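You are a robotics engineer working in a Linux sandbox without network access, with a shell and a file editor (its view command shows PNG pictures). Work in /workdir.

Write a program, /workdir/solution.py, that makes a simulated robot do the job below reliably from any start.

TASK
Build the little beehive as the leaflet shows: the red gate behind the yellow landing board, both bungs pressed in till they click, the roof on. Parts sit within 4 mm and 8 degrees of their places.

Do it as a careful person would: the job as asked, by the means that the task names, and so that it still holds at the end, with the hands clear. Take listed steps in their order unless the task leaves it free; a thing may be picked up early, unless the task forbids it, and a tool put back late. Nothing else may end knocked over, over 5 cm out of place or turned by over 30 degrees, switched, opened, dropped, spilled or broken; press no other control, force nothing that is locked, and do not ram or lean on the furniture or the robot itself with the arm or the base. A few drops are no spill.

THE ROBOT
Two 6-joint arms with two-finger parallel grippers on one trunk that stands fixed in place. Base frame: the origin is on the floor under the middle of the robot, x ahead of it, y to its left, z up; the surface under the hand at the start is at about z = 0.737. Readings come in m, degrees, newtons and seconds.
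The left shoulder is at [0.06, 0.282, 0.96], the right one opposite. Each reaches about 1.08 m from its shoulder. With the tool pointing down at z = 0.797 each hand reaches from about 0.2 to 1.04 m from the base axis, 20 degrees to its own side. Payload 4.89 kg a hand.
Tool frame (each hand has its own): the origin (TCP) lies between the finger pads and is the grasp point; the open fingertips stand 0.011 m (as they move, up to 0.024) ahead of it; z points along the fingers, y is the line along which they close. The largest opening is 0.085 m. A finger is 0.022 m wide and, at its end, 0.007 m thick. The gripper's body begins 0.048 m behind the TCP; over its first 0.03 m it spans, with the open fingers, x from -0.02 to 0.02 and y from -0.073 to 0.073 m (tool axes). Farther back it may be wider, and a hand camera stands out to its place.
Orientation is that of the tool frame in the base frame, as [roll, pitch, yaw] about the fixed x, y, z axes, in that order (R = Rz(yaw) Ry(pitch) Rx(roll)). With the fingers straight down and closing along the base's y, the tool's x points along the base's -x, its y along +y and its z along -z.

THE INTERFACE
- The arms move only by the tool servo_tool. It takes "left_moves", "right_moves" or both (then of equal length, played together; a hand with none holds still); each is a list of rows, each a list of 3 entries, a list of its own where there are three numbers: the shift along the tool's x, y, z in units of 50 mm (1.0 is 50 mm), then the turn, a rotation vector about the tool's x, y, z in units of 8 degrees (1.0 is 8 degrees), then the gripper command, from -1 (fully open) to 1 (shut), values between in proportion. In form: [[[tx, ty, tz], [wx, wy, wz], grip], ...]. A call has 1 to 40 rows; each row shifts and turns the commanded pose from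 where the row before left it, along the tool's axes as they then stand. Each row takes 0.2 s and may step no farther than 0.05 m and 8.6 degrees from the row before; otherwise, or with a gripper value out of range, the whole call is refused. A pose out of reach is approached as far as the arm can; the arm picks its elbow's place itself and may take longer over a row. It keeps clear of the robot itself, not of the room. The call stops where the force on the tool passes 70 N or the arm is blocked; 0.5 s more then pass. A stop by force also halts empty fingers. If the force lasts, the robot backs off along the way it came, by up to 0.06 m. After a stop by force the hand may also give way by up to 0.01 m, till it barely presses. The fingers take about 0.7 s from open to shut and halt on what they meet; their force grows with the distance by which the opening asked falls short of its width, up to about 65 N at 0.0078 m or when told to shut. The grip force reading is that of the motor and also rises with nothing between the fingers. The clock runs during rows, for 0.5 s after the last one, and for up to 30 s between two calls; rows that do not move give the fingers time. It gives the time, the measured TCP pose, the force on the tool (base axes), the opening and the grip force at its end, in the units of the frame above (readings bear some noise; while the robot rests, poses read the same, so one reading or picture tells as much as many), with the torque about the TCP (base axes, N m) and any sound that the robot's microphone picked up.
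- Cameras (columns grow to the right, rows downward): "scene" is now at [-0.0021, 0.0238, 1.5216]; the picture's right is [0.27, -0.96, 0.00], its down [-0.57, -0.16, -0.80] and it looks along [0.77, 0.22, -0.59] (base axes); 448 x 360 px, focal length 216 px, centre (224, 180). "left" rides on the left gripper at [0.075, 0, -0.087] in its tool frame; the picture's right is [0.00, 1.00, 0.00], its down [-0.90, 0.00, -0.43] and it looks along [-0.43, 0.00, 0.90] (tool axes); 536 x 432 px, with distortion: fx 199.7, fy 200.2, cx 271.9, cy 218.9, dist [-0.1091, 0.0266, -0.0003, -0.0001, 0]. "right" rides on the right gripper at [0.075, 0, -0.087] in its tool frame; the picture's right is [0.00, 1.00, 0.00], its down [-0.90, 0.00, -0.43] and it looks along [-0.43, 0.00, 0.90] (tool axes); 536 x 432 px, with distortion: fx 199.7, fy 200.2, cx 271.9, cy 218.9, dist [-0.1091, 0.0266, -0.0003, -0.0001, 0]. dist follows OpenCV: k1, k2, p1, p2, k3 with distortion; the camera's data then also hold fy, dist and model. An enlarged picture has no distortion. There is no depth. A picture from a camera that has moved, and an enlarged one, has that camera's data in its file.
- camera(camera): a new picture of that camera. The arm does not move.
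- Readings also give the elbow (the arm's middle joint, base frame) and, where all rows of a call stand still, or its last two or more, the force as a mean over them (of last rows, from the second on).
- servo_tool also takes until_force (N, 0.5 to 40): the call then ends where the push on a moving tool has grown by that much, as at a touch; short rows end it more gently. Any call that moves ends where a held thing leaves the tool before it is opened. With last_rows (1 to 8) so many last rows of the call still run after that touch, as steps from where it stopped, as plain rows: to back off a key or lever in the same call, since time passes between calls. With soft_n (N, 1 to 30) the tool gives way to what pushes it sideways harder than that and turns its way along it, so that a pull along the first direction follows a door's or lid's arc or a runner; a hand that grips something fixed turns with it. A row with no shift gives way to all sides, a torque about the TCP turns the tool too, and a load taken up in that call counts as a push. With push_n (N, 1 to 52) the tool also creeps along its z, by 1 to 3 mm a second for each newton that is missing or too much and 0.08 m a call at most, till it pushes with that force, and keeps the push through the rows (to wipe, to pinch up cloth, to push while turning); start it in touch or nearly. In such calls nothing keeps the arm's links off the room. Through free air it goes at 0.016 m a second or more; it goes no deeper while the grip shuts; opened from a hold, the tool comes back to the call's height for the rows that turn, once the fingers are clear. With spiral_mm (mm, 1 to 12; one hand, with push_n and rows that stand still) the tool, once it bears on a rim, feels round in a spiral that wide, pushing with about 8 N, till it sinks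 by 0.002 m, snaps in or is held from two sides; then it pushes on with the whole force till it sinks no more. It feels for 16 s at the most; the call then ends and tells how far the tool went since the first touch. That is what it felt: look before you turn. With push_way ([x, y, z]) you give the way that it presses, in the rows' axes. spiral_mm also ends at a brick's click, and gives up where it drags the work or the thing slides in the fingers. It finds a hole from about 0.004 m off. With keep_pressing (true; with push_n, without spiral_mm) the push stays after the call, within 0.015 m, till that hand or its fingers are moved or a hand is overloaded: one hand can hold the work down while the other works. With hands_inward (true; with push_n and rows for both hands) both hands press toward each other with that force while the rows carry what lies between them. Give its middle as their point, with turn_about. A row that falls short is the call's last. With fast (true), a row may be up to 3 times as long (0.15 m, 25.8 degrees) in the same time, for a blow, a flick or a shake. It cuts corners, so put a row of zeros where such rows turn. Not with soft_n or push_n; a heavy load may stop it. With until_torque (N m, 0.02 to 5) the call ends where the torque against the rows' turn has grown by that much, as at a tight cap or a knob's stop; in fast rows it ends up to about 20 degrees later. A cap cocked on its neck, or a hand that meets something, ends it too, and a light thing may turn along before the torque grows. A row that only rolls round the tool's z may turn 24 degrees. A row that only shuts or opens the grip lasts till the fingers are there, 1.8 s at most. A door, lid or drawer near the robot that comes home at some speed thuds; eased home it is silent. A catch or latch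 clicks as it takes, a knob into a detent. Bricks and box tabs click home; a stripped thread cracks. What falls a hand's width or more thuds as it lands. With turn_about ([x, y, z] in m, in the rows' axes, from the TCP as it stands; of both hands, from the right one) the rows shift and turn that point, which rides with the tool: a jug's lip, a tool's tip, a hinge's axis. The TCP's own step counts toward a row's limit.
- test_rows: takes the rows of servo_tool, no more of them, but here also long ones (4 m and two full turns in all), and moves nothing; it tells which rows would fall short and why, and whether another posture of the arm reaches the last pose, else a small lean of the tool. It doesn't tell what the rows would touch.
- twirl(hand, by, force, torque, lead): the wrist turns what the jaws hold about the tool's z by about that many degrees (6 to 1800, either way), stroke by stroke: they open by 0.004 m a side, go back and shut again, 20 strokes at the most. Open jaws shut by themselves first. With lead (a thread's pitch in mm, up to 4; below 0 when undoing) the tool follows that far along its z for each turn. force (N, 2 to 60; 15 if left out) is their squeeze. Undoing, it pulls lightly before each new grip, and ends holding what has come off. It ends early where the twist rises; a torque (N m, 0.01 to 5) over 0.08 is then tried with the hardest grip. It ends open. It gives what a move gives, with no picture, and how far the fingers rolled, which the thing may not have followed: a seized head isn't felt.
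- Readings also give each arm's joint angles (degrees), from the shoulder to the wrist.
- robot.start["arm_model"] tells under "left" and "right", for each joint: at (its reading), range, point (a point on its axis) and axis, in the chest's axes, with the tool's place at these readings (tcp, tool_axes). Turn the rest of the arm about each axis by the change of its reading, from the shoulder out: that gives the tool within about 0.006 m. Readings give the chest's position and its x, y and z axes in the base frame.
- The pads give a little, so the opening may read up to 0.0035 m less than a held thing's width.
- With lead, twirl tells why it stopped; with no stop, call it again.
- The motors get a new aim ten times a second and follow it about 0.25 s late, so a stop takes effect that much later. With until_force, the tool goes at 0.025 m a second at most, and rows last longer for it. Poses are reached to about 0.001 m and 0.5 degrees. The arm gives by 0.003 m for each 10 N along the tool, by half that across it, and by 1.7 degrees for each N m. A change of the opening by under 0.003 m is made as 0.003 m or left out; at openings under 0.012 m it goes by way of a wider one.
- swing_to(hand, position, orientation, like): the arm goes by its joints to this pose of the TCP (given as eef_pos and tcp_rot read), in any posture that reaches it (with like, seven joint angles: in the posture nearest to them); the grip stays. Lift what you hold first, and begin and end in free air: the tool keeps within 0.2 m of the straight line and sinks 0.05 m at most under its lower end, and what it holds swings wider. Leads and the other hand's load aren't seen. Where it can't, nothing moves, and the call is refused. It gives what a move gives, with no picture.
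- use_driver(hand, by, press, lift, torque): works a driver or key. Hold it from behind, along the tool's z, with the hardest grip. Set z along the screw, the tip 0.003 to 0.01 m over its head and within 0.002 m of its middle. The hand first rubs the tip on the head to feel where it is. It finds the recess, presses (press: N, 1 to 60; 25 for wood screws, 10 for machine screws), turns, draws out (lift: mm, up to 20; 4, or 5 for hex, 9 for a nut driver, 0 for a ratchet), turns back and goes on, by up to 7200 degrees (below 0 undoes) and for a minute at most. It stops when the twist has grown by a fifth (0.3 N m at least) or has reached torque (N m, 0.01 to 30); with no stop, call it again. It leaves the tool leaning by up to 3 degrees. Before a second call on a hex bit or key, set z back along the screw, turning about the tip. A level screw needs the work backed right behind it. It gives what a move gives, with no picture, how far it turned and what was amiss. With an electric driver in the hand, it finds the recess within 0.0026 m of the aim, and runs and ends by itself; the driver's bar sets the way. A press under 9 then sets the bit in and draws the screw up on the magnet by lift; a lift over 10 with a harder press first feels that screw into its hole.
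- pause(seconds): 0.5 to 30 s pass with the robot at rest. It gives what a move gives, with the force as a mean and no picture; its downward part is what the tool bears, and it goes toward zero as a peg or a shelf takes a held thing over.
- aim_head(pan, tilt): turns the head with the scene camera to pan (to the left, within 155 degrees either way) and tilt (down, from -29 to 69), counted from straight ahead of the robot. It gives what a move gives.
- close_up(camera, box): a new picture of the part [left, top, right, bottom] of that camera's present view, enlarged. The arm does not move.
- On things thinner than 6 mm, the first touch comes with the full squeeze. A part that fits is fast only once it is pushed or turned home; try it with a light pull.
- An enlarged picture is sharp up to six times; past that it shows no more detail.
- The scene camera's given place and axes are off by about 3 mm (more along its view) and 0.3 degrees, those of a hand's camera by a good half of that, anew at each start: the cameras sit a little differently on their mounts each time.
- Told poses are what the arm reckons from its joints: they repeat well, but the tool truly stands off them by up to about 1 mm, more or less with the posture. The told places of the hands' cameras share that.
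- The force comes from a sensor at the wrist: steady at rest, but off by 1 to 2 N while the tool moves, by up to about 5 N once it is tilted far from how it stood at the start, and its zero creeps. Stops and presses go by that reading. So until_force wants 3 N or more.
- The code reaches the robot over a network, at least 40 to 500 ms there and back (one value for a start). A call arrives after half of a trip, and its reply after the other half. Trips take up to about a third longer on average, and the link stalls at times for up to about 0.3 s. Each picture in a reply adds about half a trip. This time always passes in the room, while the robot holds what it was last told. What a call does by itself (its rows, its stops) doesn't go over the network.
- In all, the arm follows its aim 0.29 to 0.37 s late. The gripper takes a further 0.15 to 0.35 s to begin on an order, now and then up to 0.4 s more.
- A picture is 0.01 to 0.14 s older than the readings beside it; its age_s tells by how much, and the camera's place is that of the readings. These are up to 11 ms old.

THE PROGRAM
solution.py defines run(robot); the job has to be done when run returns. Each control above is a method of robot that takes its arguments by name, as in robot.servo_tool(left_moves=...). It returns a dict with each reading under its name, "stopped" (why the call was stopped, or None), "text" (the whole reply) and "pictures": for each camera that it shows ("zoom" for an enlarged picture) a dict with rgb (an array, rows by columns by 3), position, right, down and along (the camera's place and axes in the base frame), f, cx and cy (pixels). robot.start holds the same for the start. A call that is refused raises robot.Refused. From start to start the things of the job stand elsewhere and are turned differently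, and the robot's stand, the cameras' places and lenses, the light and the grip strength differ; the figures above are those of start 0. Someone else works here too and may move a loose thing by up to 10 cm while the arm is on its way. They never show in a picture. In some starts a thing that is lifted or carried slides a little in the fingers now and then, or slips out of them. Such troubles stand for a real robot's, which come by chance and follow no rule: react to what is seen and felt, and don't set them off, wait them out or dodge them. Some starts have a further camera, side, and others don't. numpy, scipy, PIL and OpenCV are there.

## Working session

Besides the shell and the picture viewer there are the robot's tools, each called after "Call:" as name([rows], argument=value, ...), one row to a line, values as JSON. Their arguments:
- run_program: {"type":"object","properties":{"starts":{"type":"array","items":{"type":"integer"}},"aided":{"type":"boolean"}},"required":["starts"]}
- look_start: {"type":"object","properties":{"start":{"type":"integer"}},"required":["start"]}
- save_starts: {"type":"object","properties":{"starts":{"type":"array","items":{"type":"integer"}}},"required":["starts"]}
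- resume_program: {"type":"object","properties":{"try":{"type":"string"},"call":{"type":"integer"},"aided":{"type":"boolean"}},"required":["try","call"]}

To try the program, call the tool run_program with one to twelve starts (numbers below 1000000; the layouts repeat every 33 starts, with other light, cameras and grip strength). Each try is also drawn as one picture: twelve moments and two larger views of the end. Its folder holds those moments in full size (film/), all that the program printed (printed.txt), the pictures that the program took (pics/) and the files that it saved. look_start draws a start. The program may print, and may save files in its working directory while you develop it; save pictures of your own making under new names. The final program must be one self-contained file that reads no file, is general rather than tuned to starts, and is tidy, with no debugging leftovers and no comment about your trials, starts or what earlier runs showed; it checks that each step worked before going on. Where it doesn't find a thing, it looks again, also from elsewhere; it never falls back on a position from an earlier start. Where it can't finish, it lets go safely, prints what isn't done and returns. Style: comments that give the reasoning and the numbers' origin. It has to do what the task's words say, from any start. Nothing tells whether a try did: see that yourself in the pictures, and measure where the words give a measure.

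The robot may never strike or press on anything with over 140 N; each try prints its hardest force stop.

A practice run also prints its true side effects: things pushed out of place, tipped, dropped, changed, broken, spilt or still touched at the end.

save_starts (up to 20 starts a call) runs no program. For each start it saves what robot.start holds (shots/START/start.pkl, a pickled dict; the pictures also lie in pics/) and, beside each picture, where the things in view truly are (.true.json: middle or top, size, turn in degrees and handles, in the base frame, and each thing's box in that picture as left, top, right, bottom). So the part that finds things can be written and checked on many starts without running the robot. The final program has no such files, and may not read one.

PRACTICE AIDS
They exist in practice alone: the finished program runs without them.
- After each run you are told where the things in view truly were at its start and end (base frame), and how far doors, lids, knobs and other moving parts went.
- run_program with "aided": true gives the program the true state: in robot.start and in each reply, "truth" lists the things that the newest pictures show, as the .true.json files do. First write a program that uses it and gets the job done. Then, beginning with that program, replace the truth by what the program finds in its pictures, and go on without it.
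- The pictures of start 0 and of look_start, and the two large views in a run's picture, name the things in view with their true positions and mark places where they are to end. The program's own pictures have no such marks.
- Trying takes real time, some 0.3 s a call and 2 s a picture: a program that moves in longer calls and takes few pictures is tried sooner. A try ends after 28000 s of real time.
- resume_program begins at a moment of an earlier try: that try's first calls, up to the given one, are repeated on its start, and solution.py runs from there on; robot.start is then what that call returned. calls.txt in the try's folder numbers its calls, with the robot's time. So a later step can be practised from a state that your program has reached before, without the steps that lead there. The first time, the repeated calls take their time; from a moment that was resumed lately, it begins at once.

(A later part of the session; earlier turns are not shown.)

```bash
cd /workdir && cat src/70_room.py
```

```text
# ----------------------------------------------------------------------------
# What is known of the things on the table
# ----------------------------------------------------------------------------

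STANDING = spread(3, 0.3, 0.03, 1.5)  # doubt about a thing that stands on the table
LOOSE = spread(2, 2, 1.5, 1.5)  # about a part in a rack, in the hive or in the fingers
PLAY = spread(0.7, 0.2, 0.3, 0.3)  # about a wall in its grooves, or the crown board on its pins
SEEN = 0.5  # a thing counts as seen where this share of its outline is borne out
FOUND = 0.4  # and as found where that share, times the share of its faces with the right colour, is this large


class Part(Thing):
    def __init__(self, name, kind, pose, carrier=None):
        super().__init__(name, kind.shape, pose)
        self.kind, self.carrier = kind, carrier
        self.store, self.stored = carrier, pose  # the rack that it comes in, and its pose there
        self.home, self.anchors = None, []  # its pose in the hive, and the parts there that guide it

    def seat(self):
        """Where it belongs: upright, under the mouth of its guides as they stand now."""
        mouth = shift(z=self.shape.low[2] + self.kind.travel)
        mean = np.mean([anchor.pose @ inverse(anchor.home) @ self.home @ mouth for anchor in self.anchors], axis=0)
        return shift(*mean[:3, 3]) @ turn("z", heading(mean)) @ inverse(mouth)

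    def misfit(self):
        """How its top, which shows best, is off its seat: (metres sideways, metres up, degrees)."""
        seat, top = self.seat(), (*self.shape.middle[:2], self.shape.high[2])
        off = apply(self.pose, top) - apply(seat, top)
        if self.name == "bung":  # it is round
            angle = np.degrees(np.arccos(min(self.pose[2, 2], 1)))
        else:
            angle = min(apart(seat @ turn("z", a), self.pose)[1] for a in self.kind.turns)
        return np.hypot(*off[:2]), off[2], angle

    def surroundings(self):
        """Points around the mouth of its guides."""
        low, high = self.shape.low - 25 * MM, self.shape.high + 25 * MM
        return apply(self.seat(), [(x, y, self.shape.low[2] + self.kind.travel)
                                   for x in (low[0], high[0]) for y in (low[1], high[1])])


class Room:
    def __init__(self, body):
        self.body, self.rng = body, np.random.default_rng(0)
        kinds = kinds_of_parts()
        self.wall_rack, self.frame_rack, self.stand, self.leaflet = fixtures = [
            Thing(name, shape, place()) for name, shape in (
                ("wall rack", wall_rack_shape()), ("frame rack", frame_rack_shape()),
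                ("gate's stand", stand_shape()), ("leaflet", leaflet_shape()))]
        self.floor = Part("hive floor", kinds["hive floor"], place())
        self.floor.home = place()
        kit = [("end wall", place(i * 68, 45, 8, 90), self.wall_rack) for i in SIGNS]
        kit += [("plain long wall", place(0, 0, 8), self.wall_rack), ("numbered long wall", place(0, -45, 8), self.wall_rack),
                ("gate", place(z=8), self.stand)]
        kit += [(name, place(x, 0, 126), self.frame_rack)
                for name, x in zip(["frame"] * 5 + ["excluder", "feeder"], RACK_NOTCHES)]
        kit += [(name, place(), None) for name in ("crown board", "bung", "bung", "roof")]
        self.parts = [Part(name, kinds[name], pose, carrier) for name, pose, carrier in kit]
        self.everything = [self.floor, *fixtures, *self.parts]
        self.unseen = set(self.everything)
        self.trunk = Thing("trunk", Shape([box((-300, 150), both(200), (0, 1700), "dark")],
                                          [block((-300, 150), both(200), (0, 1700))], with_edges=False), place())
        self.table = self.gate_spot = None

    def named(self, name):
        return [part for part in self.parts if part.name == name]

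    def assign(self, name, home, guides):
        """The next part of this name, told where it belongs."""
        part = next(part for part in self.named(name) if part.home is None)
        part.home, part.anchors = home, [thing for thing in self.everything if thing.name in guides]
        return part

    def lose(self, thing):
        thing.carrier = None
        self.unseen |= set(self.group(thing))

    def known(self, without=()):
        return [thing for thing in self.everything if thing not in self.unseen and thing not in without]

    def group(self, base, without=()):
        """A thing with all that stands in it."""
        return [base] + [part for part in self.parts if part.carrier is base and part not in without]

    def level(self, base):
        """Stand a thing square on the table, so that small errors in height and tilt do not add up."""
        put(self.group(base), shift(*base.pose[:2, 3], self.table.height) @ turn("z", heading(base.pose)))

    def obstacles(self, without=()):
        return self.known(without) + [self.table.thing, self.trunk]

    def overview(self):
        """The head's view of all that the arms can reach, and a little more."""
        corners = [(x, y, z) for x in (0.4, 1.2) for y in (-0.5, 0.8) for z in (0.74, 0.8)]
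        return self.body.head.look(np.array(corners), tiles=2)

    def bases(self):
        """The things that stand by themselves; the large first, since what they explain is left out after them."""
        things = [self.wall_rack, self.frame_rack, *self.named("roof"), self.floor, *self.named("crown board"),
                  self.leaflet, *self.named("gate"), self.stand, *self.parts]
        return [thing for thing in dict.fromkeys(things) if thing.carrier is None]

    def take_stock(self, view):
        """Check the things on the table against a view, and search for those that are not where they were."""
        for base in self.bases():
            if base not in self.unseen and not self._still_there(self.group(base), [view]):
                self.lose(base)
        self.find_missing([view])

    def find_missing(self, views):
        gate = self.named("gate")[0]
        for base in self.bases():
            if base in self.unseen:
                found = self._find(self.group(base), views)
                if base is self.stand is gate.carrier and not (found and colour_share([gate], views, self.known()) > 0.6):
                    self.lose(gate)  # it has been left beside its stand, or leaning on it
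                    self.lose(self.stand)
                    self._find([gate], views)
                    self.gate_spot = gate.middle
                    self._find([self.stand], views)
        snap('stock', views, self.known())  #D

    def _still_there(self, things, views):
        before = things[0].pose
        doubt = LOOSE if things[0] in self.parts else STANDING
        refine([(things, doubt / 2)], views, self.known(), (1.5, 0.8), fixed_views=True)
        share, length = agreement(things, views, self.known())
        if share < 0.55: note('still', things[0].name, round(share, 2), round(length, 2))  #D
        put(things, before)
        return share > SEEN or length < 0.5 * things[0].shape.radius

    def _find(self, things, views):
        """Search for things that stand together. A single part may also lie, or be in its rack or the hive."""
        first, known = things[0], self.known()
        near = self.gate_spot if first is self.stand else None  # bare, the stand looks like any piece of wood
        options = [(*search(things, views, known, self.table, self.rng, near=near), None)]
        if first in self.parts and options[0][0] < 0.7:
            options.append((*search(things, views, known, self.table, self.rng, fallen=True), None))
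            options += [(*best_of(things, [carrier.pose @ pose], views, known, LOOSE / 2, self.rng), carrier)
                        for carrier, pose in ((first.store, first.stored), (self.floor, first.home))
                        if carrier in known and pose is not None]
        quality, pose, carrier = max(options, key=lambda option: option[0])
        put(things, pose)
        # One view alone cannot tell which way a flat thing leans.
        sure = quality > FOUND and (pose[2, 2] > 0.98 or sum(v.inside(v.project(first.middle)[0], 0) for v in views) > 1)
        if sure:
            first.carrier = carrier
            self.unseen -= set(things)
        return sure

    def measure_height(self, base, view):
        """Fit a thing, found by the head at a guessed height, to a hand's view. Returns whether it was seen."""
        things, start, results = self.group(base), base.pose, []
        ray = base.middle - self.body.head.pose[:3, 3]
        for rise in np.linspace(-15, 15, 5) * MM:
            put(things, shift(*ray / ray[2] * rise) @ start)
            align(things, [view], self.known(), spread(5, 3, 0.02, 0.7), self.rng)
            refine([(things, spread(3, 3, 0.2, 1))], [view], self.known(), fixed_views=True)
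            results.append((agreement(things, [view], self.known())[0], base.pose))
        share, pose = max(results, key=lambda result: result[0])
        note('height', base.name, [round(float(r[0]), 2) for r in results], pose[:3, 3] * 1000)  #D
        put(things, pose if share > SEEN else start)
        return share > SEEN

    def calibrate_head(self, bases, hand_views, head_views):
        """Find the table's height and the head camera's true pose from things that hands and head have both seen."""
        self.table.height = np.median([base.pose[2, 3] for base in bases])
        shifts = []
        for base, view in zip(bases, head_views):
            self.level(base)
            align_view(view, self.group(base), self.known(), 6, self.rng)
            shifts.append(view.eye - view.told[:3, 3])
        for view in head_views:
            view.pose, view.doubt = shift(*np.median(shifts, axis=0)) @ view.told, head_views[0].doubt
        refine([(self.group(base), STANDING) for base in bases], hand_views + head_views, self.known(),
               (3.0, 2.5, 2.0, 1.5, 1.0, 0.7, 0.5, 0.4))
        note('head', np.array(shifts).ravel() * 1000, six(step_between(head_views[0].told, head_views[0].pose, head_views[0].eye)), self.table.height, [[round(float(agreement(self.group(b), [v], self.known())[0]), 2) for v in vs] for b, *vs in zip(bases, hand_views, head_views)])  #D
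        self.body.head.adopt(head_views[0], spread(1, 1, 0.03, 0.03))

    def study(self, arms, part, base, points):
        """Fit a part, and the rack or hive at which it is, to new close-ups from these arms and the head.

        The arms learn from this where they truly stand. Raises Setback if either is not seen.
        """
        for arm in arms:
            arm.rebias(np.zeros(6))
        views = [arm.camera.look(points) for arm in arms] + [self.body.head.look(points)]
        known = self.known()
        if base:
            self.level(base)
        for t in known: t.before = t.pose  #D
        bodies = [(self.group(part), LOOSE)] + ([(self.group(base, [part]), STANDING)] if base else [])
        expected = part.pose
        self._lock_on(bodies, views, known)
        if part.carrier in arms and agreement([part], views, known)[0] < 0.72:
            share, fitted, part.pose = agreement([part], views, known)[0], part.pose, expected
            part.pose = search_in_hand(part, part.carrier.pose, views, self.known([part]), self.rng)[1]
            if agreement([part], views, known)[0] < share + 0.12:  # only a clear gain shows that it has slid
                part.pose = fitted
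        guides = [anchor for anchor in part.anchors if base and anchor.carrier is base]
        priors = [things[0].pose for things, _ in bodies] + [base.pose @ guide.home for guide in guides]
        if guides:
            bodies[1:] = [(self.group(base, [part, *guides]), STANDING)] + [([guide], PLAY) for guide in guides]
        refine(bodies, views, known, (0.8, 0.5, 0.35, 0.3), priors)
        studied(self, arms, part, base, views, [agreement(things, views, known)[0] for things, _ in bodies[:2]], refine(bodies, views, known, (0.3,), priors))  #D
        for things, _ in bodies[1::-1]:
            if agreement(things, views, known)[0] < SEEN:
                if part.carrier in arms:
                    part.pose = expected
                raise Setback(f"the {things[0].name} is not where it was", None if things[0].carrier in arms else things[0])
        for arm, view in zip(arms, views):
            arm.locate(view)

    def _lock_on(self, bodies, views, known):
        """Bring bodies and views close enough together for a plain fit."""
        for things, doubt in bodies[::-1]:
            start, results = things[0].pose, []
            for width in (0, 1, 3):
                put(things, start)
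                wide = doubt * max(width, 1)
                if width:
                    align(things, views, known, wide, self.rng)
                poses = [view.pose for view in views]
                refine([(things, wide)], views, known, (2.0, 1.4, 1.0, 0.6), fixed_views=things is not bodies[-1][0])
                results.append((agreement(things, views, known)[0] - 0.01 * width, things[0].pose, [v.pose for v in views]))
                for view, pose in zip(views, poses):
                    view.pose = pose
                if results[-1][0] > (0.9, 0.75, 0, 0)[width]:
                    break
            note('lock', things[0].name, [round(float(r[0]), 2) for r in results])  #D
            _, pose, poses = max(results, key=lambda result: result[0])
            put(things, pose)
            for view, pose in zip(views, poses):
                view.pose = pose
```

```bash
cd /workdir && cat src/80_planner.py
```

```text
# ----------------------------------------------------------------------------
# Planning: ways through the air, grasps, and hand-overs
# ----------------------------------------------------------------------------

STAND_OFF = 50 * MM  # a grasp is looked at and approached from this far back
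LET_GO = 3 * MM  # between the frames the fingers have room to open only this much
PASSING = 3.0  # the cost of a hand-over; a grasp that leans by 45 degrees costs 1
DROP_COST = 0.15 / MM  # the cost of letting a part slide the last of the way by itself

Grip = collections.namedtuple("Grip", "arm grasp width")  # grasp: the tool's pose in the part's frame


class Planner:
    def __init__(self, body, room):
        self.body, self.room, self.rng = body, room, room.rng
        self.setbacks = 0  # at the present step: the more there were, the more freely other grasps are tried

    # --- ways ---

    def gaps(self, arm, poses):
        """For each tool pose, the room that the arm and its load have."""
        other = self.body.other(arm)
        blocks = blocks_of(self.room.obstacles([arm.held]) + [other.hand()] + other.limbs())
        gaps = arm.linkage.gaps(poses, max(arm.opening, arm.asked), blocks)
        return np.minimum(gaps, shape_gaps(arm.held.shape, poses @ arm.hold, blocks)) if arm.held else gaps

    def way(self, arm, target):
        """Tool poses, one for each row, on a free way to the target; None if none is found."""
        linkage = arm.linkage
        first, last = linkage.stances(np.array([arm.pose, target]))
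        longest = max(linkage.LONGEST, np.hypot(*first[1:3]), np.hypot(*last[1:3]))

        def raised(stance, by):
            stance = stance + [0, 0, by, 0, 0, 0]
            stance[1] = min(stance[1], np.sqrt(max(longest ** 2 - stance[2] ** 2, 0.04)))
            return stance

        lifts = sorted(itertools.product((0, 0.04, 0.1, 0.2), repeat=2), key=sum)
        options = [[raised(first, a), raised(last, b)] for a, b in lifts]
        for _ in range(40):
            via = (first + last) / 2 + self.rng.normal([0, -0.08, 0.1, 0, 0, 0], [0.3, 0.1, 0.1, 0.3, 0.3, 0.5])
            if linkage.allows(via):
                options.append([raised(first, self.rng.uniform(0, 0.1)), via, raised(last, self.rng.uniform(0, 0.1))])
        best, best_room = None, 6 * MM
        for vias in options:
            stances, runs, angles = self._sample(linkage, [first, *vias, last])
            gaps = self.gaps(arm, linkage.poses(stances))
            # Near its ends a way may be as tight as they are, if it leads away from there.
            gone = np.r_[0, np.cumsum(runs + np.radians(angles) * 0.1)]
            excused = gaps >= np.minimum(gaps[0] + 0.25 * gone, gaps[-1] + 0.25 * (gone[-1] - gone)) - 3 * MM
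            room = np.where(excused, FAR, gaps).min()
            if room > best_room:
                # The arm rounds corners by a third of a row's length, so rows are short where room is.
                strides = np.clip(np.minimum(gaps[1:], gaps[:-1]), 10 * MM, 42 * MM)
                rows = np.r_[0, np.cumsum(np.maximum(runs, angles / 7.5 * 42 * MM) / strides + 1e-9)]
                times = np.linspace(0, rows[-1], int(np.ceil(rows[-1])) + 1)[1:]
                best = linkage.poses(np.stack([np.interp(times, rows, column) for column in stances.T], 1))
                best_room = room
            if best_room > 25 * MM:
                break
        return best

    @staticmethod
    def _sample(linkage, corners):
        """Stances about 15 mm or 5 degrees apart along the corners, with the metres and degrees between them."""
        stances = [corners[0]]
        for a, b in zip(corners, corners[1:]):
            count = int(np.ceil(np.linalg.norm((b - a) / [0.02, 0.015, 0.015, 0.06, 0.06, 0.09])))
            stances += list(np.linspace(a, b, count + 1)[1:])
        stances = np.array(stances + [corners[-1]])
        poses = linkage.poses(stances)
        steps = inverse(poses[:-1]) @ poses[1:]
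        return stances, np.linalg.norm(steps[:, :3, 3], axis=1), np.degrees(Rotation.from_matrix(steps[:, :3, :3]).magnitude())

    def viewpoints(self, arm, point, distance, slopes=(60, 45, 75, 30)):
        """Free tool poses from which the hand's camera sees a point past its fingers, the best first."""
        toward = point - arm.linkage.base
        ahead = np.degrees(np.arctan2(toward[1], toward[0]))
        poses = np.array([shift(*point) @ turn("z", ahead + aside) @ turn("y", 90 + slope) @ shift(z=-distance * farther)
                          @ shift(*-arm.camera.mount[:3, 3])
                          for farther in (1, 1.3, 1.7) for slope in slopes for aside in (0, -30, 30, -60, 60)])
        poses = poses[arm.linkage.reaches(poses, 10 * MM)]
        return poses[self.gaps(arm, poses) > 40 * MM] if len(poses) else poses

    def side_views(self, arm, point, lowest):
        """Viewpoints that face the other hand's load and leave that hand its way down to the lowest pose."""
        holder, poses = self.body.other(arm), self.viewpoints(arm, point, 0.28, slopes=(30, 45))
        way = [thing for pose in line(holder.pose, lowest, 40 * MM) for thing in [holder.hand(pose), *holder.limbs(pose)]]
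        poses = poses[arm.linkage.gaps(poses, arm.opening, blocks_of(way)) > 40 * MM] if len(poses) else poses
        return sorted(poses, key=lambda pose: -round(abs(pose[:3, 2] @ holder.pose[:3, 1]), 2))

    # --- grasps ---

    def openings(self, part, grasps, widths, things):
        """For each grasp: the opening that leaves the fingers most room on their way in, and that room."""
        poses = part.pose @ grasps
        around, with_part = blocks_of(things), blocks_of([part, *things])
        openings, rooms = np.zeros(len(poses)), np.zeros(len(poses))
        for width in np.unique(widths):
            rows = np.flatnonzero(widths == width)
            rows = rows[shape_gaps(hand_shape(round(width / MM)), poses[rows], around, MM) > 0.5 * MM]
            for extra in (24, 14, 8, 5, 3):
                rows = rows[rooms[rows] < (extra / 2 - 0.3) * MM]
                opening = min(width + extra * MM, WIDEST)
                gaps = np.min([shape_gaps(hand_shape(round(opening / MM)), poses[rows] @ shift(z=-back), with_part, 7 * MM)
                               for back in (0, STAND_OFF / 3, STAND_OFF)], axis=0)
                better = gaps > rooms[rows] + 0.3 * MM
                openings[rows[better]], rooms[rows[better]] = opening, gaps[better]
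        return openings, rooms

    def lift_for(self, part):
        """How far a part has to go straight up to be clear of what it stands in."""
        around = [t.corners[:, 2].max() for t in self.room.group(part.carrier, [part])] if part.carrier else [0]
        return max(max(around) - part.corners[:, 2].min(), 10 * MM) + 15 * MM

    def pickups(self, part):
        """For each arm, the cost of each of the kind's grasps for taking the part where it is."""
        kind, things = part.kind, self.room.obstacles([part])
        poses = part.pose @ kind.grasps
        stops = np.array([poses, poses @ shift(z=-STAND_OFF), shift(z=self.lift_for(part)) @ poses])
        costs = {arm: self._reach_costs(arm, stops, blocks_of(things)) for arm in self.body.arms}
        rows = np.isfinite(list(costs.values())).any(0)
        rooms = np.zeros(len(poses))
        rooms[rows] = self.openings(part, kind.grasps[rows], kind.widths[rows], things)[1]
        return {arm: np.where(rooms > MM, cost + 1.5 * ramp(rooms, 5 * MM, MM), np.inf) for arm, cost in costs.items()}

    def handiest(self, part):
        """The grips that can take a part where it is, the best first."""
        kind = part.kind
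        options = [(cost, Grip(arm, grasp, width)) for arm, costs in self.pickups(part).items()
                   for cost, grasp, width in zip(costs + kind.costs, kind.grasps, kind.widths) if np.isfinite(cost)]
        return [grip for _, grip in sorted(options, key=lambda option: option[0])]

    @staticmethod
    def _reach_costs(arm, stops, blocks, spare=4 * MM):
        """For each column of tool poses: infinite if the arm cannot take them all, and more near its limits."""
        linkage = arm.linkage
        stances = linkage.stances(stops)
        costs = np.where(linkage.allows(stances, spare).all(0), 0.6 * ~linkage.allows(stances, 15 * MM).all(0), np.inf)
        rows = np.flatnonzero(np.isfinite(costs))
        costs[rows[linkage.link_gaps(stops[0, rows], blocks) < 5 * MM]] = np.inf
        return costs

    @staticmethod
    def drops(kind, poses, widths, blocks):
        """For each tool pose at a seat: how far above it the fingers have room to let go (infinite if that is too far)."""
        drops = np.full(len(poses), np.inf)
        for width in np.unique(widths):
            rows, hand = np.flatnonzero(widths == width), hand_shape(round((width + LET_GO) / MM))
            for drop in np.arange(kind.slide, 0, -1.5 * MM):
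                rows = rows[shape_gaps(hand, shift(z=drop) @ poses[rows], blocks, MM) > 0.3 * MM]
                drops[rows] = drop
        return drops

    def landings(self, part, grasps, widths, arms, spare=4 * MM):
        """For each arm and grasp: (the cost of putting the part in so, the part's turn, its drop)."""
        kind, blocks = part.kind, blocks_of(self.room.obstacles([part]))
        costs, drops = [], []
        for angle in kind.turns:
            poses = part.seat() @ turn("z", angle) @ grasps
            stops = np.array([poses, part.seat() @ kind.hover @ turn("z", angle) @ grasps])
            reach = np.array([self._reach_costs(arm, stops, blocks, spare) for arm in arms])
            rows = np.isfinite(reach).any(0)
            drops.append(np.full(len(poses), np.inf))
            drops[-1][rows] = self.drops(kind, poses[rows], widths[rows], blocks)
            costs.append(reach + DROP_COST * drops[-1] + kind.blindness(grasps))
        best = np.argmin(costs, axis=0)
        return {arm: (np.min(costs, axis=0)[i], np.take(kind.turns, best[i]), np.array(drops)[best[i], np.arange(len(grasps))])
                for i, arm in enumerate(arms)}

    def landing(self, arm):
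        """(turn, drop) with which the arm can put in what it holds as it holds it, or None."""
        cost, angle, drop = self.landings(arm.held, inverse(arm.hold)[None], np.array([arm.width]), [arm], -4 * MM)[arm]
        return (angle[0], drop[0]) if np.isfinite(cost[0]) else None

    def pressing(self, part, near):
        """The arm and tool pose with which shut fingertips stand most nearly upright on the middle of a part's top."""
        top = apply(part.pose, (*part.shape.middle[:2], part.shape.high[2]))
        blocks = blocks_of(self.room.obstacles([part]))
        for lean, arm in itertools.product(range(0, 61, 10), (near, self.body.other(near))):
            # Leaning pads touch with a corner, 8 mm from their middle.
            poses = np.array([shift(*top) @ turn("z", yaw) @ turn("y", 180 - side * lean)
                              @ shift(-side * np.sign(lean) * 8 * MM, 0, -tip_reach(0))
                              for yaw in range(0, 360, 15) for side in SIGNS])
            poses = poses[arm.linkage.reaches(poses, 15 * MM) & arm.linkage.reaches(shift(z=STAND_OFF) @ poses, 5 * MM)]
            poses = poses[arm.linkage.gaps(poses, 0, blocks) > -MM] if len(poses) else poses
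            if len(poses):
                return arm, min(poses, key=lambda pose: apart(arm.pose, pose)[1])
        raise Setback(f"no arm can press on the {part.name}")

    def resting_places(self, arm, reserved):
        """Tool poses that set the held part upright in its rack, or on the table close by, clear of reserved things."""
        part, room = arm.held, self.room
        spots = room.table.scatter(3000, self.rng) - UP * part.shape.low[2]
        spots = sorted(spots[room.table.margins(spots) > part.shape.radius + 30 * MM], key=lambda p: np.linalg.norm(p - part.middle))
        poses = np.array([shift(*spot) @ turn("z", heading(part.pose)) for spot in spots])
        poses = poses[shape_gaps(part.shape, poses, blocks_of([*room.known([part]), *reserved])) > 35 * MM]
        if part.store in room.known():
            poses = np.concatenate([[part.store.pose @ part.stored @ turn("z", a) for a in part.kind.turns], poses])
        poses = poses @ inverse(arm.hold)
        poses = poses[arm.linkage.reaches(poses, 5 * MM)]
        return poses[arm.linkage.gaps(poses, arm.width, blocks_of(room.obstacles([part]))) > 0] if len(poses) else poses

    # --- the hive's place ---

    def _seatings(self):
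        """All ways to put in every part: (tool poses in the hive's frame, low and high; each arm's costs; first rows)."""
        built, stops, costs = [Thing("floor", self.room.floor.shape, place())], [], []
        for name, home, _ in STEPS:
            part = self.room.named(name)[0]
            kind = part.kind
            own = kind.costs + self.drops(kind, home @ kind.grasps, kind.widths, blocks_of(built)) * DROP_COST
            rows = np.isfinite(own)
            poses = np.concatenate([home @ turn("z", angle) @ kind.grasps[rows] for angle in kind.turns])
            takes = [arm.linkage.reaches(part.pose @ kind.grasps[rows]) for arm in self.body.arms]
            stops.append([poses, kind.hover @ poses])
            costs.append(np.tile(own[rows] - own.min() + np.where(takes, 0, 1.0 if kind.passable else np.inf), len(kind.turns)))
            built.append(Thing(name, kind.shape, home))
        return np.concatenate(stops, 1), np.hstack(costs), np.cumsum([0] + [c.shape[1] for c in costs[:-1]])

    def hive_move(self):
        """How to slide the bare floor to where the arms can fill it, or None to leave it.

        Returns the grip, the floor's poses on the way, and the bungs that have to be cleared off that way.
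        """
        room, floor = self.room, self.room.floor
        stops, costs, firsts = self._seatings()

        def strain(pose, spare):
            """How much more than its best grasp the worst step costs."""
            fits = [arm.linkage.reaches(pose @ stops, spare).all(0) for arm in self.body.arms]
            return np.minimum.reduceat(np.where(fits, costs, np.inf).min(0), firsts).max()

        best, least = None, strain(floor.pose, 6 * MM)
        moves = np.array(list(itertools.product(range(-150, 31, 10), range(-120, 121, 20), range(-54, 55, 9))))
        far, angle = np.hypot(moves[:, 0], moves[:, 1]), np.abs(moves[:, 2])
        # It is moved only where that is needed, and by under 5 cm and 30 degrees where that will do.
        prices = 1.5 + far / 100 + angle / 90 + 1.5 * ((far > 45) | (angle > 27))
        bungs = [bung for bung in room.named("bung") if bung in room.known() and self.handiest(bung)]
        around = blocks_of(room.known([floor, *bungs]))
        least_gap = min(shape_gaps(floor.shape, floor.pose[None], around)[0] - 2 * MM, 8 * MM)
        grips = self.handiest(floor)
        for price, (x, y, yaw) in sorted(zip(prices, moves.tolist())):
            if price >= least:
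                break
            way = line(floor.pose, place(x, y) @ floor.pose @ turn("z", yaw), 10 * MM, 4)
            gaps = shape_gaps(floor.shape, way, around)
            if gaps.min() > least_gap:
                cleared = [bung for bung in bungs if shape_gaps(floor.shape, way, blocks_of([bung])).min() < 12 * MM]
                total = price + 0.5 * len(cleared) + ramp(gaps[-1], 50 * MM, 10 * MM) + strain(way[-1], 14 * MM)
                grip = self._towing_grip(way, grips) if total < least else None
                if grip:
                    best, least = (grip, way, cleared), total
                    note('hive move', x, y, yaw, round(total, 2), len(cleared), gaps[-1], grip.arm.side, describe(grip.grasp))  #D
        return best

    def _towing_grip(self, way, grips):
        blocks = blocks_of(self.room.obstacles([self.room.floor]))
        for grip in grips:
            poses = np.concatenate([way @ grip.grasp, [way[-1] @ grip.grasp @ shift(z=-STAND_OFF)]])
            linkage = grip.arm.linkage
            if linkage.reaches(poses, 10 * MM).all() and linkage.gaps(poses, grip.width + 24 * MM, blocks).min() > 8 * MM:
                return grip
        return None

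    # --- hand-overs ---

    def route(self, part):
        """The cheapest series of up to three grips, on alternate arms, that takes the part to its seat."""
        kind, arms = part.kind, self.body.arms
        grasps, widths = kind.grasps, kind.widths
        costs = kind.costs + self.rng.uniform(0, 0.5 * max(self.setbacks - 1, 0), len(grasps))
        lands = {arm: found[0] for arm, found in self.landings(part, grasps, widths, arms).items()}
        if part.carrier in arms:  # the present hold is one more grasp, and the only one to begin with
            grasps = np.concatenate([grasps, inverse(part.carrier.hold)[None]])
            widths, costs = np.r_[widths, part.carrier.width], np.r_[costs, 0]
            lands = {arm: np.r_[lands[arm], np.inf] for arm in arms}
            takes = {arm: np.r_[np.full(len(kind.costs), np.inf), 0 if arm is part.carrier else np.inf] for arm in arms}
        else:
            takes = self.pickups(part)
        least = [(lands[arm] + costs).min() for arm in arms]
        queue = []  # (least total cost, unfinished, cost so far, ((arm, grasp), ...))

        def offer(cost, chain):
            side, index = chain[-1]
            onward = min(least[1 - side], PASSING + least[side] if len(chain) == 1 else np.inf)
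            for unfinished, total in enumerate((cost + lands[arms[side]][index], cost + PASSING + onward)):
                if np.isfinite(total) and len(chain) + unfinished <= 3:
                    heapq.heappush(queue, (total, unfinished, cost, chain))

        for side, index in np.argwhere(np.isfinite([takes[arm] for arm in arms])):
            offer(takes[arms[side]][index] + costs[index], ((side, index),))
        done = set()
        for _ in range(3000):
            if not queue:
                break
            _, unfinished, cost, chain = heapq.heappop(queue)
            grips = [Grip(arms[side], grasps[index], widths[index]) for side, index in chain]
            if (unfinished and chain[-1] in done) or (len(chain) > 1 and self.meeting(part, *grips[-2:]) is None):
                continue
            if not unfinished:
                note('route', part.name, round(cost, 2), [(g.arm.side, describe(g.grasp)) for g in grips])  #D
                return grips
            done.add(chain[-1])
            rooms = self._room_between_hands(grips[-1], kind)
            for index in np.flatnonzero(rooms > 7 * MM):
                offer(cost + PASSING + costs[index] + ramp(rooms[index], 15 * MM, 7 * MM), chain + ((1 - chain[-1][0], index),))
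        return None

    @staticmethod
    def taking_opening(width):
        return min(width + 18 * MM, WIDEST)

    def _room_between_hands(self, grip, kind):
        """For each of the kind's grasps, the gap between that hand and the one that holds the part."""
        blocks = blocks_of([Thing("hand", hand_shape(round(opening / MM)), grip.grasp @ shift(z=-back))
                            for opening, back in ((grip.width, 0), (self.taking_opening(grip.width), 0),
                                                  (self.taking_opening(grip.width), STAND_OFF))])
        rooms = np.full(len(kind.grasps), 15 * MM)
        for width, back in itertools.product(np.unique(kind.widths), (0, STAND_OFF)):
            rows = (kind.widths == width) & (rooms > 7 * MM)
            hand = hand_shape(round(self.taking_opening(width) / MM))
            rooms[rows] = np.minimum(rooms[rows], shape_gaps(hand, kind.grasps[rows] @ shift(z=-back), blocks, 15 * MM))
        return rooms

    def meeting(self, part, giver, taker):
        """A pose of the part in which both arms can hold it, each from its own side; None if there is none."""
        left, right = (apply(grip.grasp, (0, 0, -Linkage.TOOL)) for grip in sorted((giver, taker), key=lambda g: -g.arm.outward))
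        across = unit(left - right)
        upward = (left + right) / 2 - part.shape.middle + 0.01 * UP
        upward = unit(upward - across * (upward @ across))
        facing = pose_of(np.array([np.cross(across, upward), across, upward]), 0) @ shift(*-part.shape.middle)
        poses = shift(z=self.room.table.height) @ MEETINGS @ facing
        for grip, back in itertools.product((giver, taker), (0, STAND_OFF)):
            poses = poses[grip.arm.linkage.reaches(poses @ grip.grasp @ shift(z=-back), 15 * MM)]
        things = self.room.obstacles([part])
        for pose in poses[:12]:
            tool = pose @ giver.grasp
            giving = [Thing("hand", hand_shape(round(giver.width / MM)), tool)] + giver.arm.limbs(tool)
            taking = np.array([pose @ taker.grasp, pose @ taker.grasp @ shift(z=-STAND_OFF)])
            if (taker.arm.linkage.link_gaps(taking, blocks_of(giving)).min() > 25 * MM
                    and taker.arm.linkage.gaps(taking, taker.width, blocks_of(things + giving[1:])).min() > 25 * MM
                    and giver.arm.linkage.gaps(tool[None], giver.width, blocks_of(things))[0] > 25 * MM
                    and shape_gaps(part.shape, pose[None], blocks_of(things))[0] > 25 * MM):
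                return pose
        return None


# Places for hand-overs, above the table's near half: the plainest come first.
MEETINGS = np.array([shift(0.6, 0.05, 0.3) @ turn("z", yaw) @ turn("x", roll) @ turn("y", pitch)
                     for yaw, roll, pitch in sorted(itertools.product((0, -25, 25), (0, -25, 25), (0, -25, -50, -80, 25)),
                                                    key=np.linalg.norm)])
```

```bash
cd /workdir && cat src/90_job.py
```

```text
# ----------------------------------------------------------------------------
# The job
# ----------------------------------------------------------------------------

ATTEMPTS = 8  # at each step


class Job:
    def __init__(self, robot):
        self.body = Body(robot)
        self.room = Room(self.body)
        self.planner = Planner(self.body, self.room)
        self.done = 0  # steps of the leaflet

    def build(self):
        self.get_ready()
        self.persist(self.survey)
        for step in STEPS:
            note('=====', self.done, step[0])  #D
            self.persist(self.put_in, self.room.assign(*step))
            self.done += 1

    def persist(self, action, *arguments):
        """Do something; after a setback, look at the table anew and try again."""
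        for attempt in range(ATTEMPTS):
            self.planner.setbacks = attempt
            try:
                if attempt:
                    self.look_round()
                return action(*arguments)
            except Setback as why:
                print("Setback:", why)
                note('SETBACK', why)  #D
                if why.lost:
                    self.room.lose(why.lost)
        raise Setback(f"{ATTEMPTS} attempts failed")

    def withdraw(self):
        """Set down whatever is still held, and take the hands away."""
        for arm in sorted(self.body.arms, key=lambda arm: arm.held is not None):
            try:
                if arm.held:
                    self.put_down(arm)
                self.park(arm)
            except Setback as why:
                print("Setback:", why)

    # --- moving about ---

    def travel(self, arm, target):
        poses = self.planner.way(arm, target)
        if poses is None:  # hemmed in: feel the way up first
            arm.glide(shift(z=40 * MM) @ arm.pose @ shift(z=-20 * MM), until_force=8)
            poses = self.planner.way(arm, target)
        if poses is None:
            raise Setback(f"the {arm.side} arm has no free way")
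        stopped = arm.follow(poses, rest=1)
        if stopped or apart(arm.pose, target)[0] > 8 * MM:
            raise Setback(f"the {arm.side} arm fell short ({stopped})")

    def park(self, arm):
        if apart(arm.pose, arm.parking)[0] > 20 * MM:
            self.travel(arm, arm.parking)

    def go_to_any(self, arm, poses):
        """Go to the first of these poses to which there is a way. Returns whether there was one."""
        for pose in poses[:3]:
            if self.planner.way(arm, pose) is not None:
                self.travel(arm, pose)
                return True
        return False

    def watch(self, arm, point, distance, **options):
        return self.go_to_any(arm, self.planner.viewpoints(arm, point, distance, **options))

    def free_arms(self, point):
        """The arms that hold nothing, the one whose hand is nearest to a point first."""
        return sorted((arm for arm in self.body.arms if not arm.held), key=lambda arm: np.linalg.norm(arm.pose[:3, 3] - point))

    # --- finding the things ---

    def get_ready(self):
        for arm in self.body.arms:
            arm.asked = 60 * MM  # at this opening the camera sees the pads best
            arm.follow(line(arm.pose, arm.parking, 40 * MM), rest=3)
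            arm.calibrate_camera(self.room.rng)
        overview = self.room.overview()
        self.room.table = Table(overview, 0.74)  # the height told for the top, good to a centimetre or so
        self.room.take_stock(overview)

    def survey(self):
        """Find the table's true height and the head camera's true pose, and with them where everything is."""
        room = self.room
        left, right = self.body.arms
        marks = [(left, room.named("crown board")[0]), (left, room.floor), (right, room.wall_rack)]
        sightings = []
        for arm, base, far in [(arm, base, self.body.head.look(base.corners)) for arm, base in marks if base in room.known()]:
            self.park(self.body.other(arm))
            if self.watch(arm, base.middle, 0.3):
                near = arm.camera.look(base.corners)
                if room.measure_height(base, near):
                    sightings.append((base, near, far))
        if len(sightings) < max(3 - self.planner.setbacks, 1):
            raise Setback("the hands do not see the kit where the head saw it")
        room.calibrate_head(*map(list, zip(*sightings)))
        for arm in self.body.arms:
            self.park(arm)
        room.unseen = set(room.everything)
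        room.table = Table(room.overview(), room.table.height)
        self.look_round()

    def look_round(self):
        """Take stock with the head; for what that does not find, look down on the table with a hand's camera."""
        room = self.room
        for arm in self.body.arms:
            if not arm.held:
                self.park(arm)
        overview = room.overview()
        room.take_stock(overview)
        likeliest = [thing.middle[:2] for thing in room.bases() if thing in room.unseen]
        for x, y in [*likeliest, *itertools.product((0.85, 0.6), (0.15, 0.5, -0.15))]:  # these six cover the arms' reach
            if not room.unseen:
                break
            point = np.array([x, y, room.table.height])
            arm = min(self.free_arms(point), key=lambda arm: abs(arm.linkage.base[1] - y))
            if self.watch(arm, point, 0.38, slopes=(85, 70, 55)):
                view = arm.camera.look(point + 0.22 * np.array([(1, 1, 0), (1, -1, 0), (-1, 1, 0), (-1, -1, 0)]), tiles=2)
                if room.known():
                    align_view(view, room.known(), [], 1.5, room.rng)
                room.find_missing([overview, view])
                self.park(arm)

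    def inspect(self, part):
        """Study a part in the hive with the nearest hand."""
        for arm in self.free_arms(part.middle):
            if np.linalg.norm(arm.pose[:3, 3] - part.middle) < 0.2 or self.watch(arm, part.middle, 0.25):
                self.room.study([arm], part, self.room.floor, np.vstack([part.corners, part.surroundings()]))
                note('seated', six(step_between(part.home, inverse(self.room.floor.pose) @ part.pose, apply(part.home, part.shape.middle))))  #D
                return part.misfit()
        raise Setback(f"no hand gets a look at the {part.name}")

    # --- one part ---

    def put_in(self, part):
        room, arms = self.room, self.body.arms
        for thing in (room.floor, part):
            if thing in room.unseen:
                raise Setback(f"the {thing.name} has not been found")
        for arm in arms:
            if arm.held not in (None, part):
                self.put_down(arm)
        if part.carrier is room.floor and self.secure(part):
            return
        if room.group(room.floor) == [room.floor] and part.carrier not in arms:
            self.place_hive()
        while part.carrier not in arms or self.planner.landing(part.carrier) is None:
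            grips = self.planner.route(part)
            if grips is None:
                if part.carrier in arms:
                    self.put_down(part.carrier)
                raise Setback(f"no arm can bring the {part.name} to its place")
            if part.carrier in arms:
                self.hand_over(part, *grips[:2])
            else:
                self.pick(part, grips[0])
        self.lower(part.carrier)
        if not self.secure(part):
            raise Setback(f"the {part.name} does not sit right")

    def place_hive(self):
        """Slide the floor nearer by one of its posts, if the arms could not fill it where it stands."""
        move = self.planner.hive_move()
        if move:
            (grip, way, cleared), floor = move, self.room.floor
            target = way[-1]
            for bung in cleared:
                self.pick(bung, self.planner.handiest(bung)[0])
                self.put_down(bung.carrier, [Thing("way", floor.shape, pose) for pose in way])
            opening = self.grasp(floor, grip)
            hold = inverse(grip.arm.pose) @ floor.pose
            stopped = grip.arm.follow(line(floor.pose, target, 5 * MM, 2) @ inverse(hold), rest=1, until_force=25)
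            floor.pose = grip.arm.pose @ hold
            grip.arm.set_fingers(opening)
            grip.arm.glide(grip.arm.pose @ shift(z=-STAND_OFF))
            self.room.study([grip.arm], floor, None, floor.corners)
            if stopped or apart(floor.pose, target)[0] > 6 * MM or apart(floor.pose, target)[1] > 4:
                raise Setback("the hive floor did not follow")

    def grasp(self, part, grip):
        """Look at a part from just over a grasp, and shut the fingers on it. Returns the opening that fits round it."""
        arm, room = grip.arm, self.room

        def opening():
            found = self.planner.openings(part, grip.grasp[None], np.array([grip.width]), room.obstacles([part]))
            if found[1][0] < 0.5 * MM or not arm.linkage.reaches(part.pose @ grip.grasp, -4 * MM):
                raise Setback(f"the {part.name} cannot be taken as planned")
            return found[0][0]

        self.park(self.body.other(arm))
        arm.asked = opening()
        self.travel(arm, part.pose @ grip.grasp @ shift(z=-STAND_OFF))
        room.study([arm], part, part.carrier, part.corners)
        if abs(opening() - arm.asked) > 2.9 * MM:
            arm.set_fingers(opening())
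        opened = arm.asked
        self.close_on(part, grip)
        return opened

    def close_on(self, part, grip):
        """From the stand-off, put the fingers round the part and shut them."""
        arm, target = grip.arm, part.pose @ grip.grasp
        start, opening = target @ shift(z=-STAND_OFF), arm.asked
        near = target @ shift(z=-32 * MM)  # no grasp is as deep as this
        arm.glide(near, until_force=6)
        arm.settle(near, (0, 0, 50 * MM))
        arm.glide(arm.pose @ shift(z=32 * MM), until_force=5)
        if apart(arm.pose, target)[0] < 3 * MM:
            arm.set_fingers(0)
            if -3.5 * MM < arm.opening - grip.width < 2 * MM:
                return
            arm.set_fingers(opening)
        arm.glide(start)
        raise Setback(f"the fingers missed the {part.name}")

    def pick(self, part, grip):
        arm = grip.arm
        self.grasp(part, grip)
        lift, carrier, start = self.planner.lift_for(part), part.carrier, arm.pose
        arm.take(part, grip.grasp)
        if arm.glide(shift(z=lift) @ start, until_force=12) and arm.glide(shift(z=lift) @ start, until_force=12):
            arm.glide(start, until_force=12)
            self.let_go(arm, carrier, part.pose)
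            raise Setback(f"the {part.name} caught on something")

    def hand_over(self, part, giving, taking):
        giver, taker = giving.arm, taking.arm
        self.travel(giver, self.planner.meeting(part, giving, taking) @ giving.grasp)
        taker.asked = self.planner.taking_opening(taking.width)
        self.travel(taker, part.pose @ taking.grasp @ shift(z=-STAND_OFF))
        self.room.study([taker, giver], part, None, part.corners)
        self.close_on(part, taking)
        giver.held = None
        taker.take(part, taking.grasp)
        giver.set_fingers(self.planner.taking_opening(giving.width))
        giver.glide(giver.pose @ shift(z=-STAND_OFF))
        self.park(giver)

    def lower(self, arm):
        """Bring the held part over its seat, line it up by eye, let it down its guides, and let go."""
        part, kind, eyes = arm.held, arm.held.kind, [arm]
        angle, drop = self.planner.landing(arm)
        entry = kind.travel + 5 * MM

        def tool(height):
            return shift(z=height) @ part.seat() @ turn("z", angle) @ inverse(arm.hold)

        def height():
            return arm.pose[2, 3] - tool(0)[2, 3]

        def look():
            self.room.study(eyes, part, self.room.floor, np.vstack([part.corners, part.surroundings()]))

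        def call_witness():
            """A hand's own camera sees a flat part edge on; the other hand's sees how it has swung between the pads."""
            other = self.body.other(arm)
            if other not in eyes and self.go_to_any(other, self.planner.side_views(other, part.surroundings().mean(0), tool(0))):
                eyes.append(other)

        hold = arm.hold
        self.travel(arm, part.seat() @ kind.hover @ turn("z", angle) @ inverse(arm.hold))
        if self.planner.setbacks:
            call_witness()
        look()
        if np.abs(apply(arm.hold, kind.shape.corners) - apply(hold, kind.shape.corners)).max() > 3.5 * MM:
            call_witness()
            look()
        arm.follow([*line(arm.pose, tool(kind.travel + 18 * MM), 10 * MM), tool(entry)], rest=1, until_force=5)
        # Once inside its guides, a part that keeps rubbing may be pushed harder.
        for forces in ((5, 5), (5, 5), (5, 10), (5, 10, 15)):
            look()
            arm.settle(tool(entry), apply(arm.hold, UP * kind.shape.low[2]))
            note('off at entry', six(step_between(shift(z=entry), inverse(part.seat() @ turn("z", angle)) @ part.pose, UP * (kind.shape.low[2] + entry))))  #D
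            for force in forces:
                heights = [height()]
                while heights[-1] > drop:  # 7 mm a second where it may meet an edge: the stop then comes within 8 N
                    careful = any(-3 * MM < heights[-1] - narrow < 7 * MM for narrow in (*kind.narrows, 0))
                    heights.append(max(drop, heights[-1] - (1.4 if careful else 5) * MM))
                arm.follow([shift(z=h - heights[0]) @ arm.pose for h in heights[1:]], until_force=force)
                note('lowered to', round(height() / MM, 1), 'drop', drop / MM)  #D
                if height() < max(drop + 2.5 * MM, kind.tight + 2 * MM):
                    self.let_go(arm, self.room.floor, part.seat())
                    return
                if height() > kind.travel - 2.5 * MM:
                    break
            arm.glide(shift(z=entry - height()) @ arm.pose, 8 * MM)
            call_witness()
        arm.glide(shift(z=HOVER) @ arm.pose)
        raise Setback(f"the {part.name} does not go in")

    def let_go(self, arm, carrier, pose):
        part, arm.held = arm.held, None
        part.carrier, part.pose = carrier, pose
        arm.set_fingers(arm.width + LET_GO)
        arm.glide(shift(z=45 * MM) @ arm.pose, 8 * MM)

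    def put_down(self, arm, reserved=()):
        part = arm.held
        for target in self.planner.resting_places(arm, reserved)[:6]:
            over = shift(z=part.shape.high[2] - part.shape.low[2] + 10 * MM) @ target
            if arm.linkage.reaches(over) and self.planner.way(arm, over) is not None:
                self.travel(arm, over)
                break
        arm.glide(shift(z=self.room.table.height - part.corners[:, 2].min() - 3 * MM) @ arm.pose, 3 * MM, until_force=5)
        self.let_go(arm, None, part.pose)

    def secure(self, part):
        """Look at a part that has been put in, and press it home if need be. Returns whether it sits right."""
        aside, proud, angle = self.inspect(part)
        if part.kind.tight and aside < 4 * MM:
            clicked = self.press(part, (15, 30, 42, 52))  # push fits take up to 45 N
            aside, proud, angle = self.inspect(part)
            return aside < 3 * MM and proud < (2 if clicked else 0.7) * MM
        if proud > 2.5 * MM and aside < 3 * MM and angle < 8:
            self.press(part, (10,))
            aside, proud, angle = self.inspect(part)
        sits = aside < 3.5 * MM and proud < 3 * MM and angle < 5  # inside the 4 mm and 8 degrees asked for
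        if sits and len(part.anchors) > 1:  # its notches fix a hanging part better than the little that shows of it
            part.pose = part.seat()
        return sits

    def press(self, part, forces):
        """Press on a part with shut fingertips, harder and harder till it clicks. Returns whether it did."""
        arm, target = self.planner.pressing(part, self.free_arms(part.middle)[0])
        self.park(self.body.other(arm))
        arm.asked, clicks = 0, self.body.clicks
        self.travel(arm, shift(z=20 * MM) @ target)
        arm.set_fingers(0)
        arm.glide(shift(z=-3 * MM) @ target, 2 * MM, until_force=4)
        for force in forces:
            arm.follow([], rest=8, push_n=force, push_way=(-UP @ arm.told[:3, :3]).tolist())
            if self.body.clicks > clicks:
                break
        arm.glide(shift(z=STAND_OFF) @ target)
        return self.body.clicks > clicks


def run(robot):
    job = Job(robot)
    try:
        job.build()
    except (Setback, robot.Refused) as why:
        print(f"Stopped: {why}. Not done:", ", ".join(step[0] for step in STEPS[job.done:]))
    else:
        print("The hive is built.")
    job.withdraw()
```

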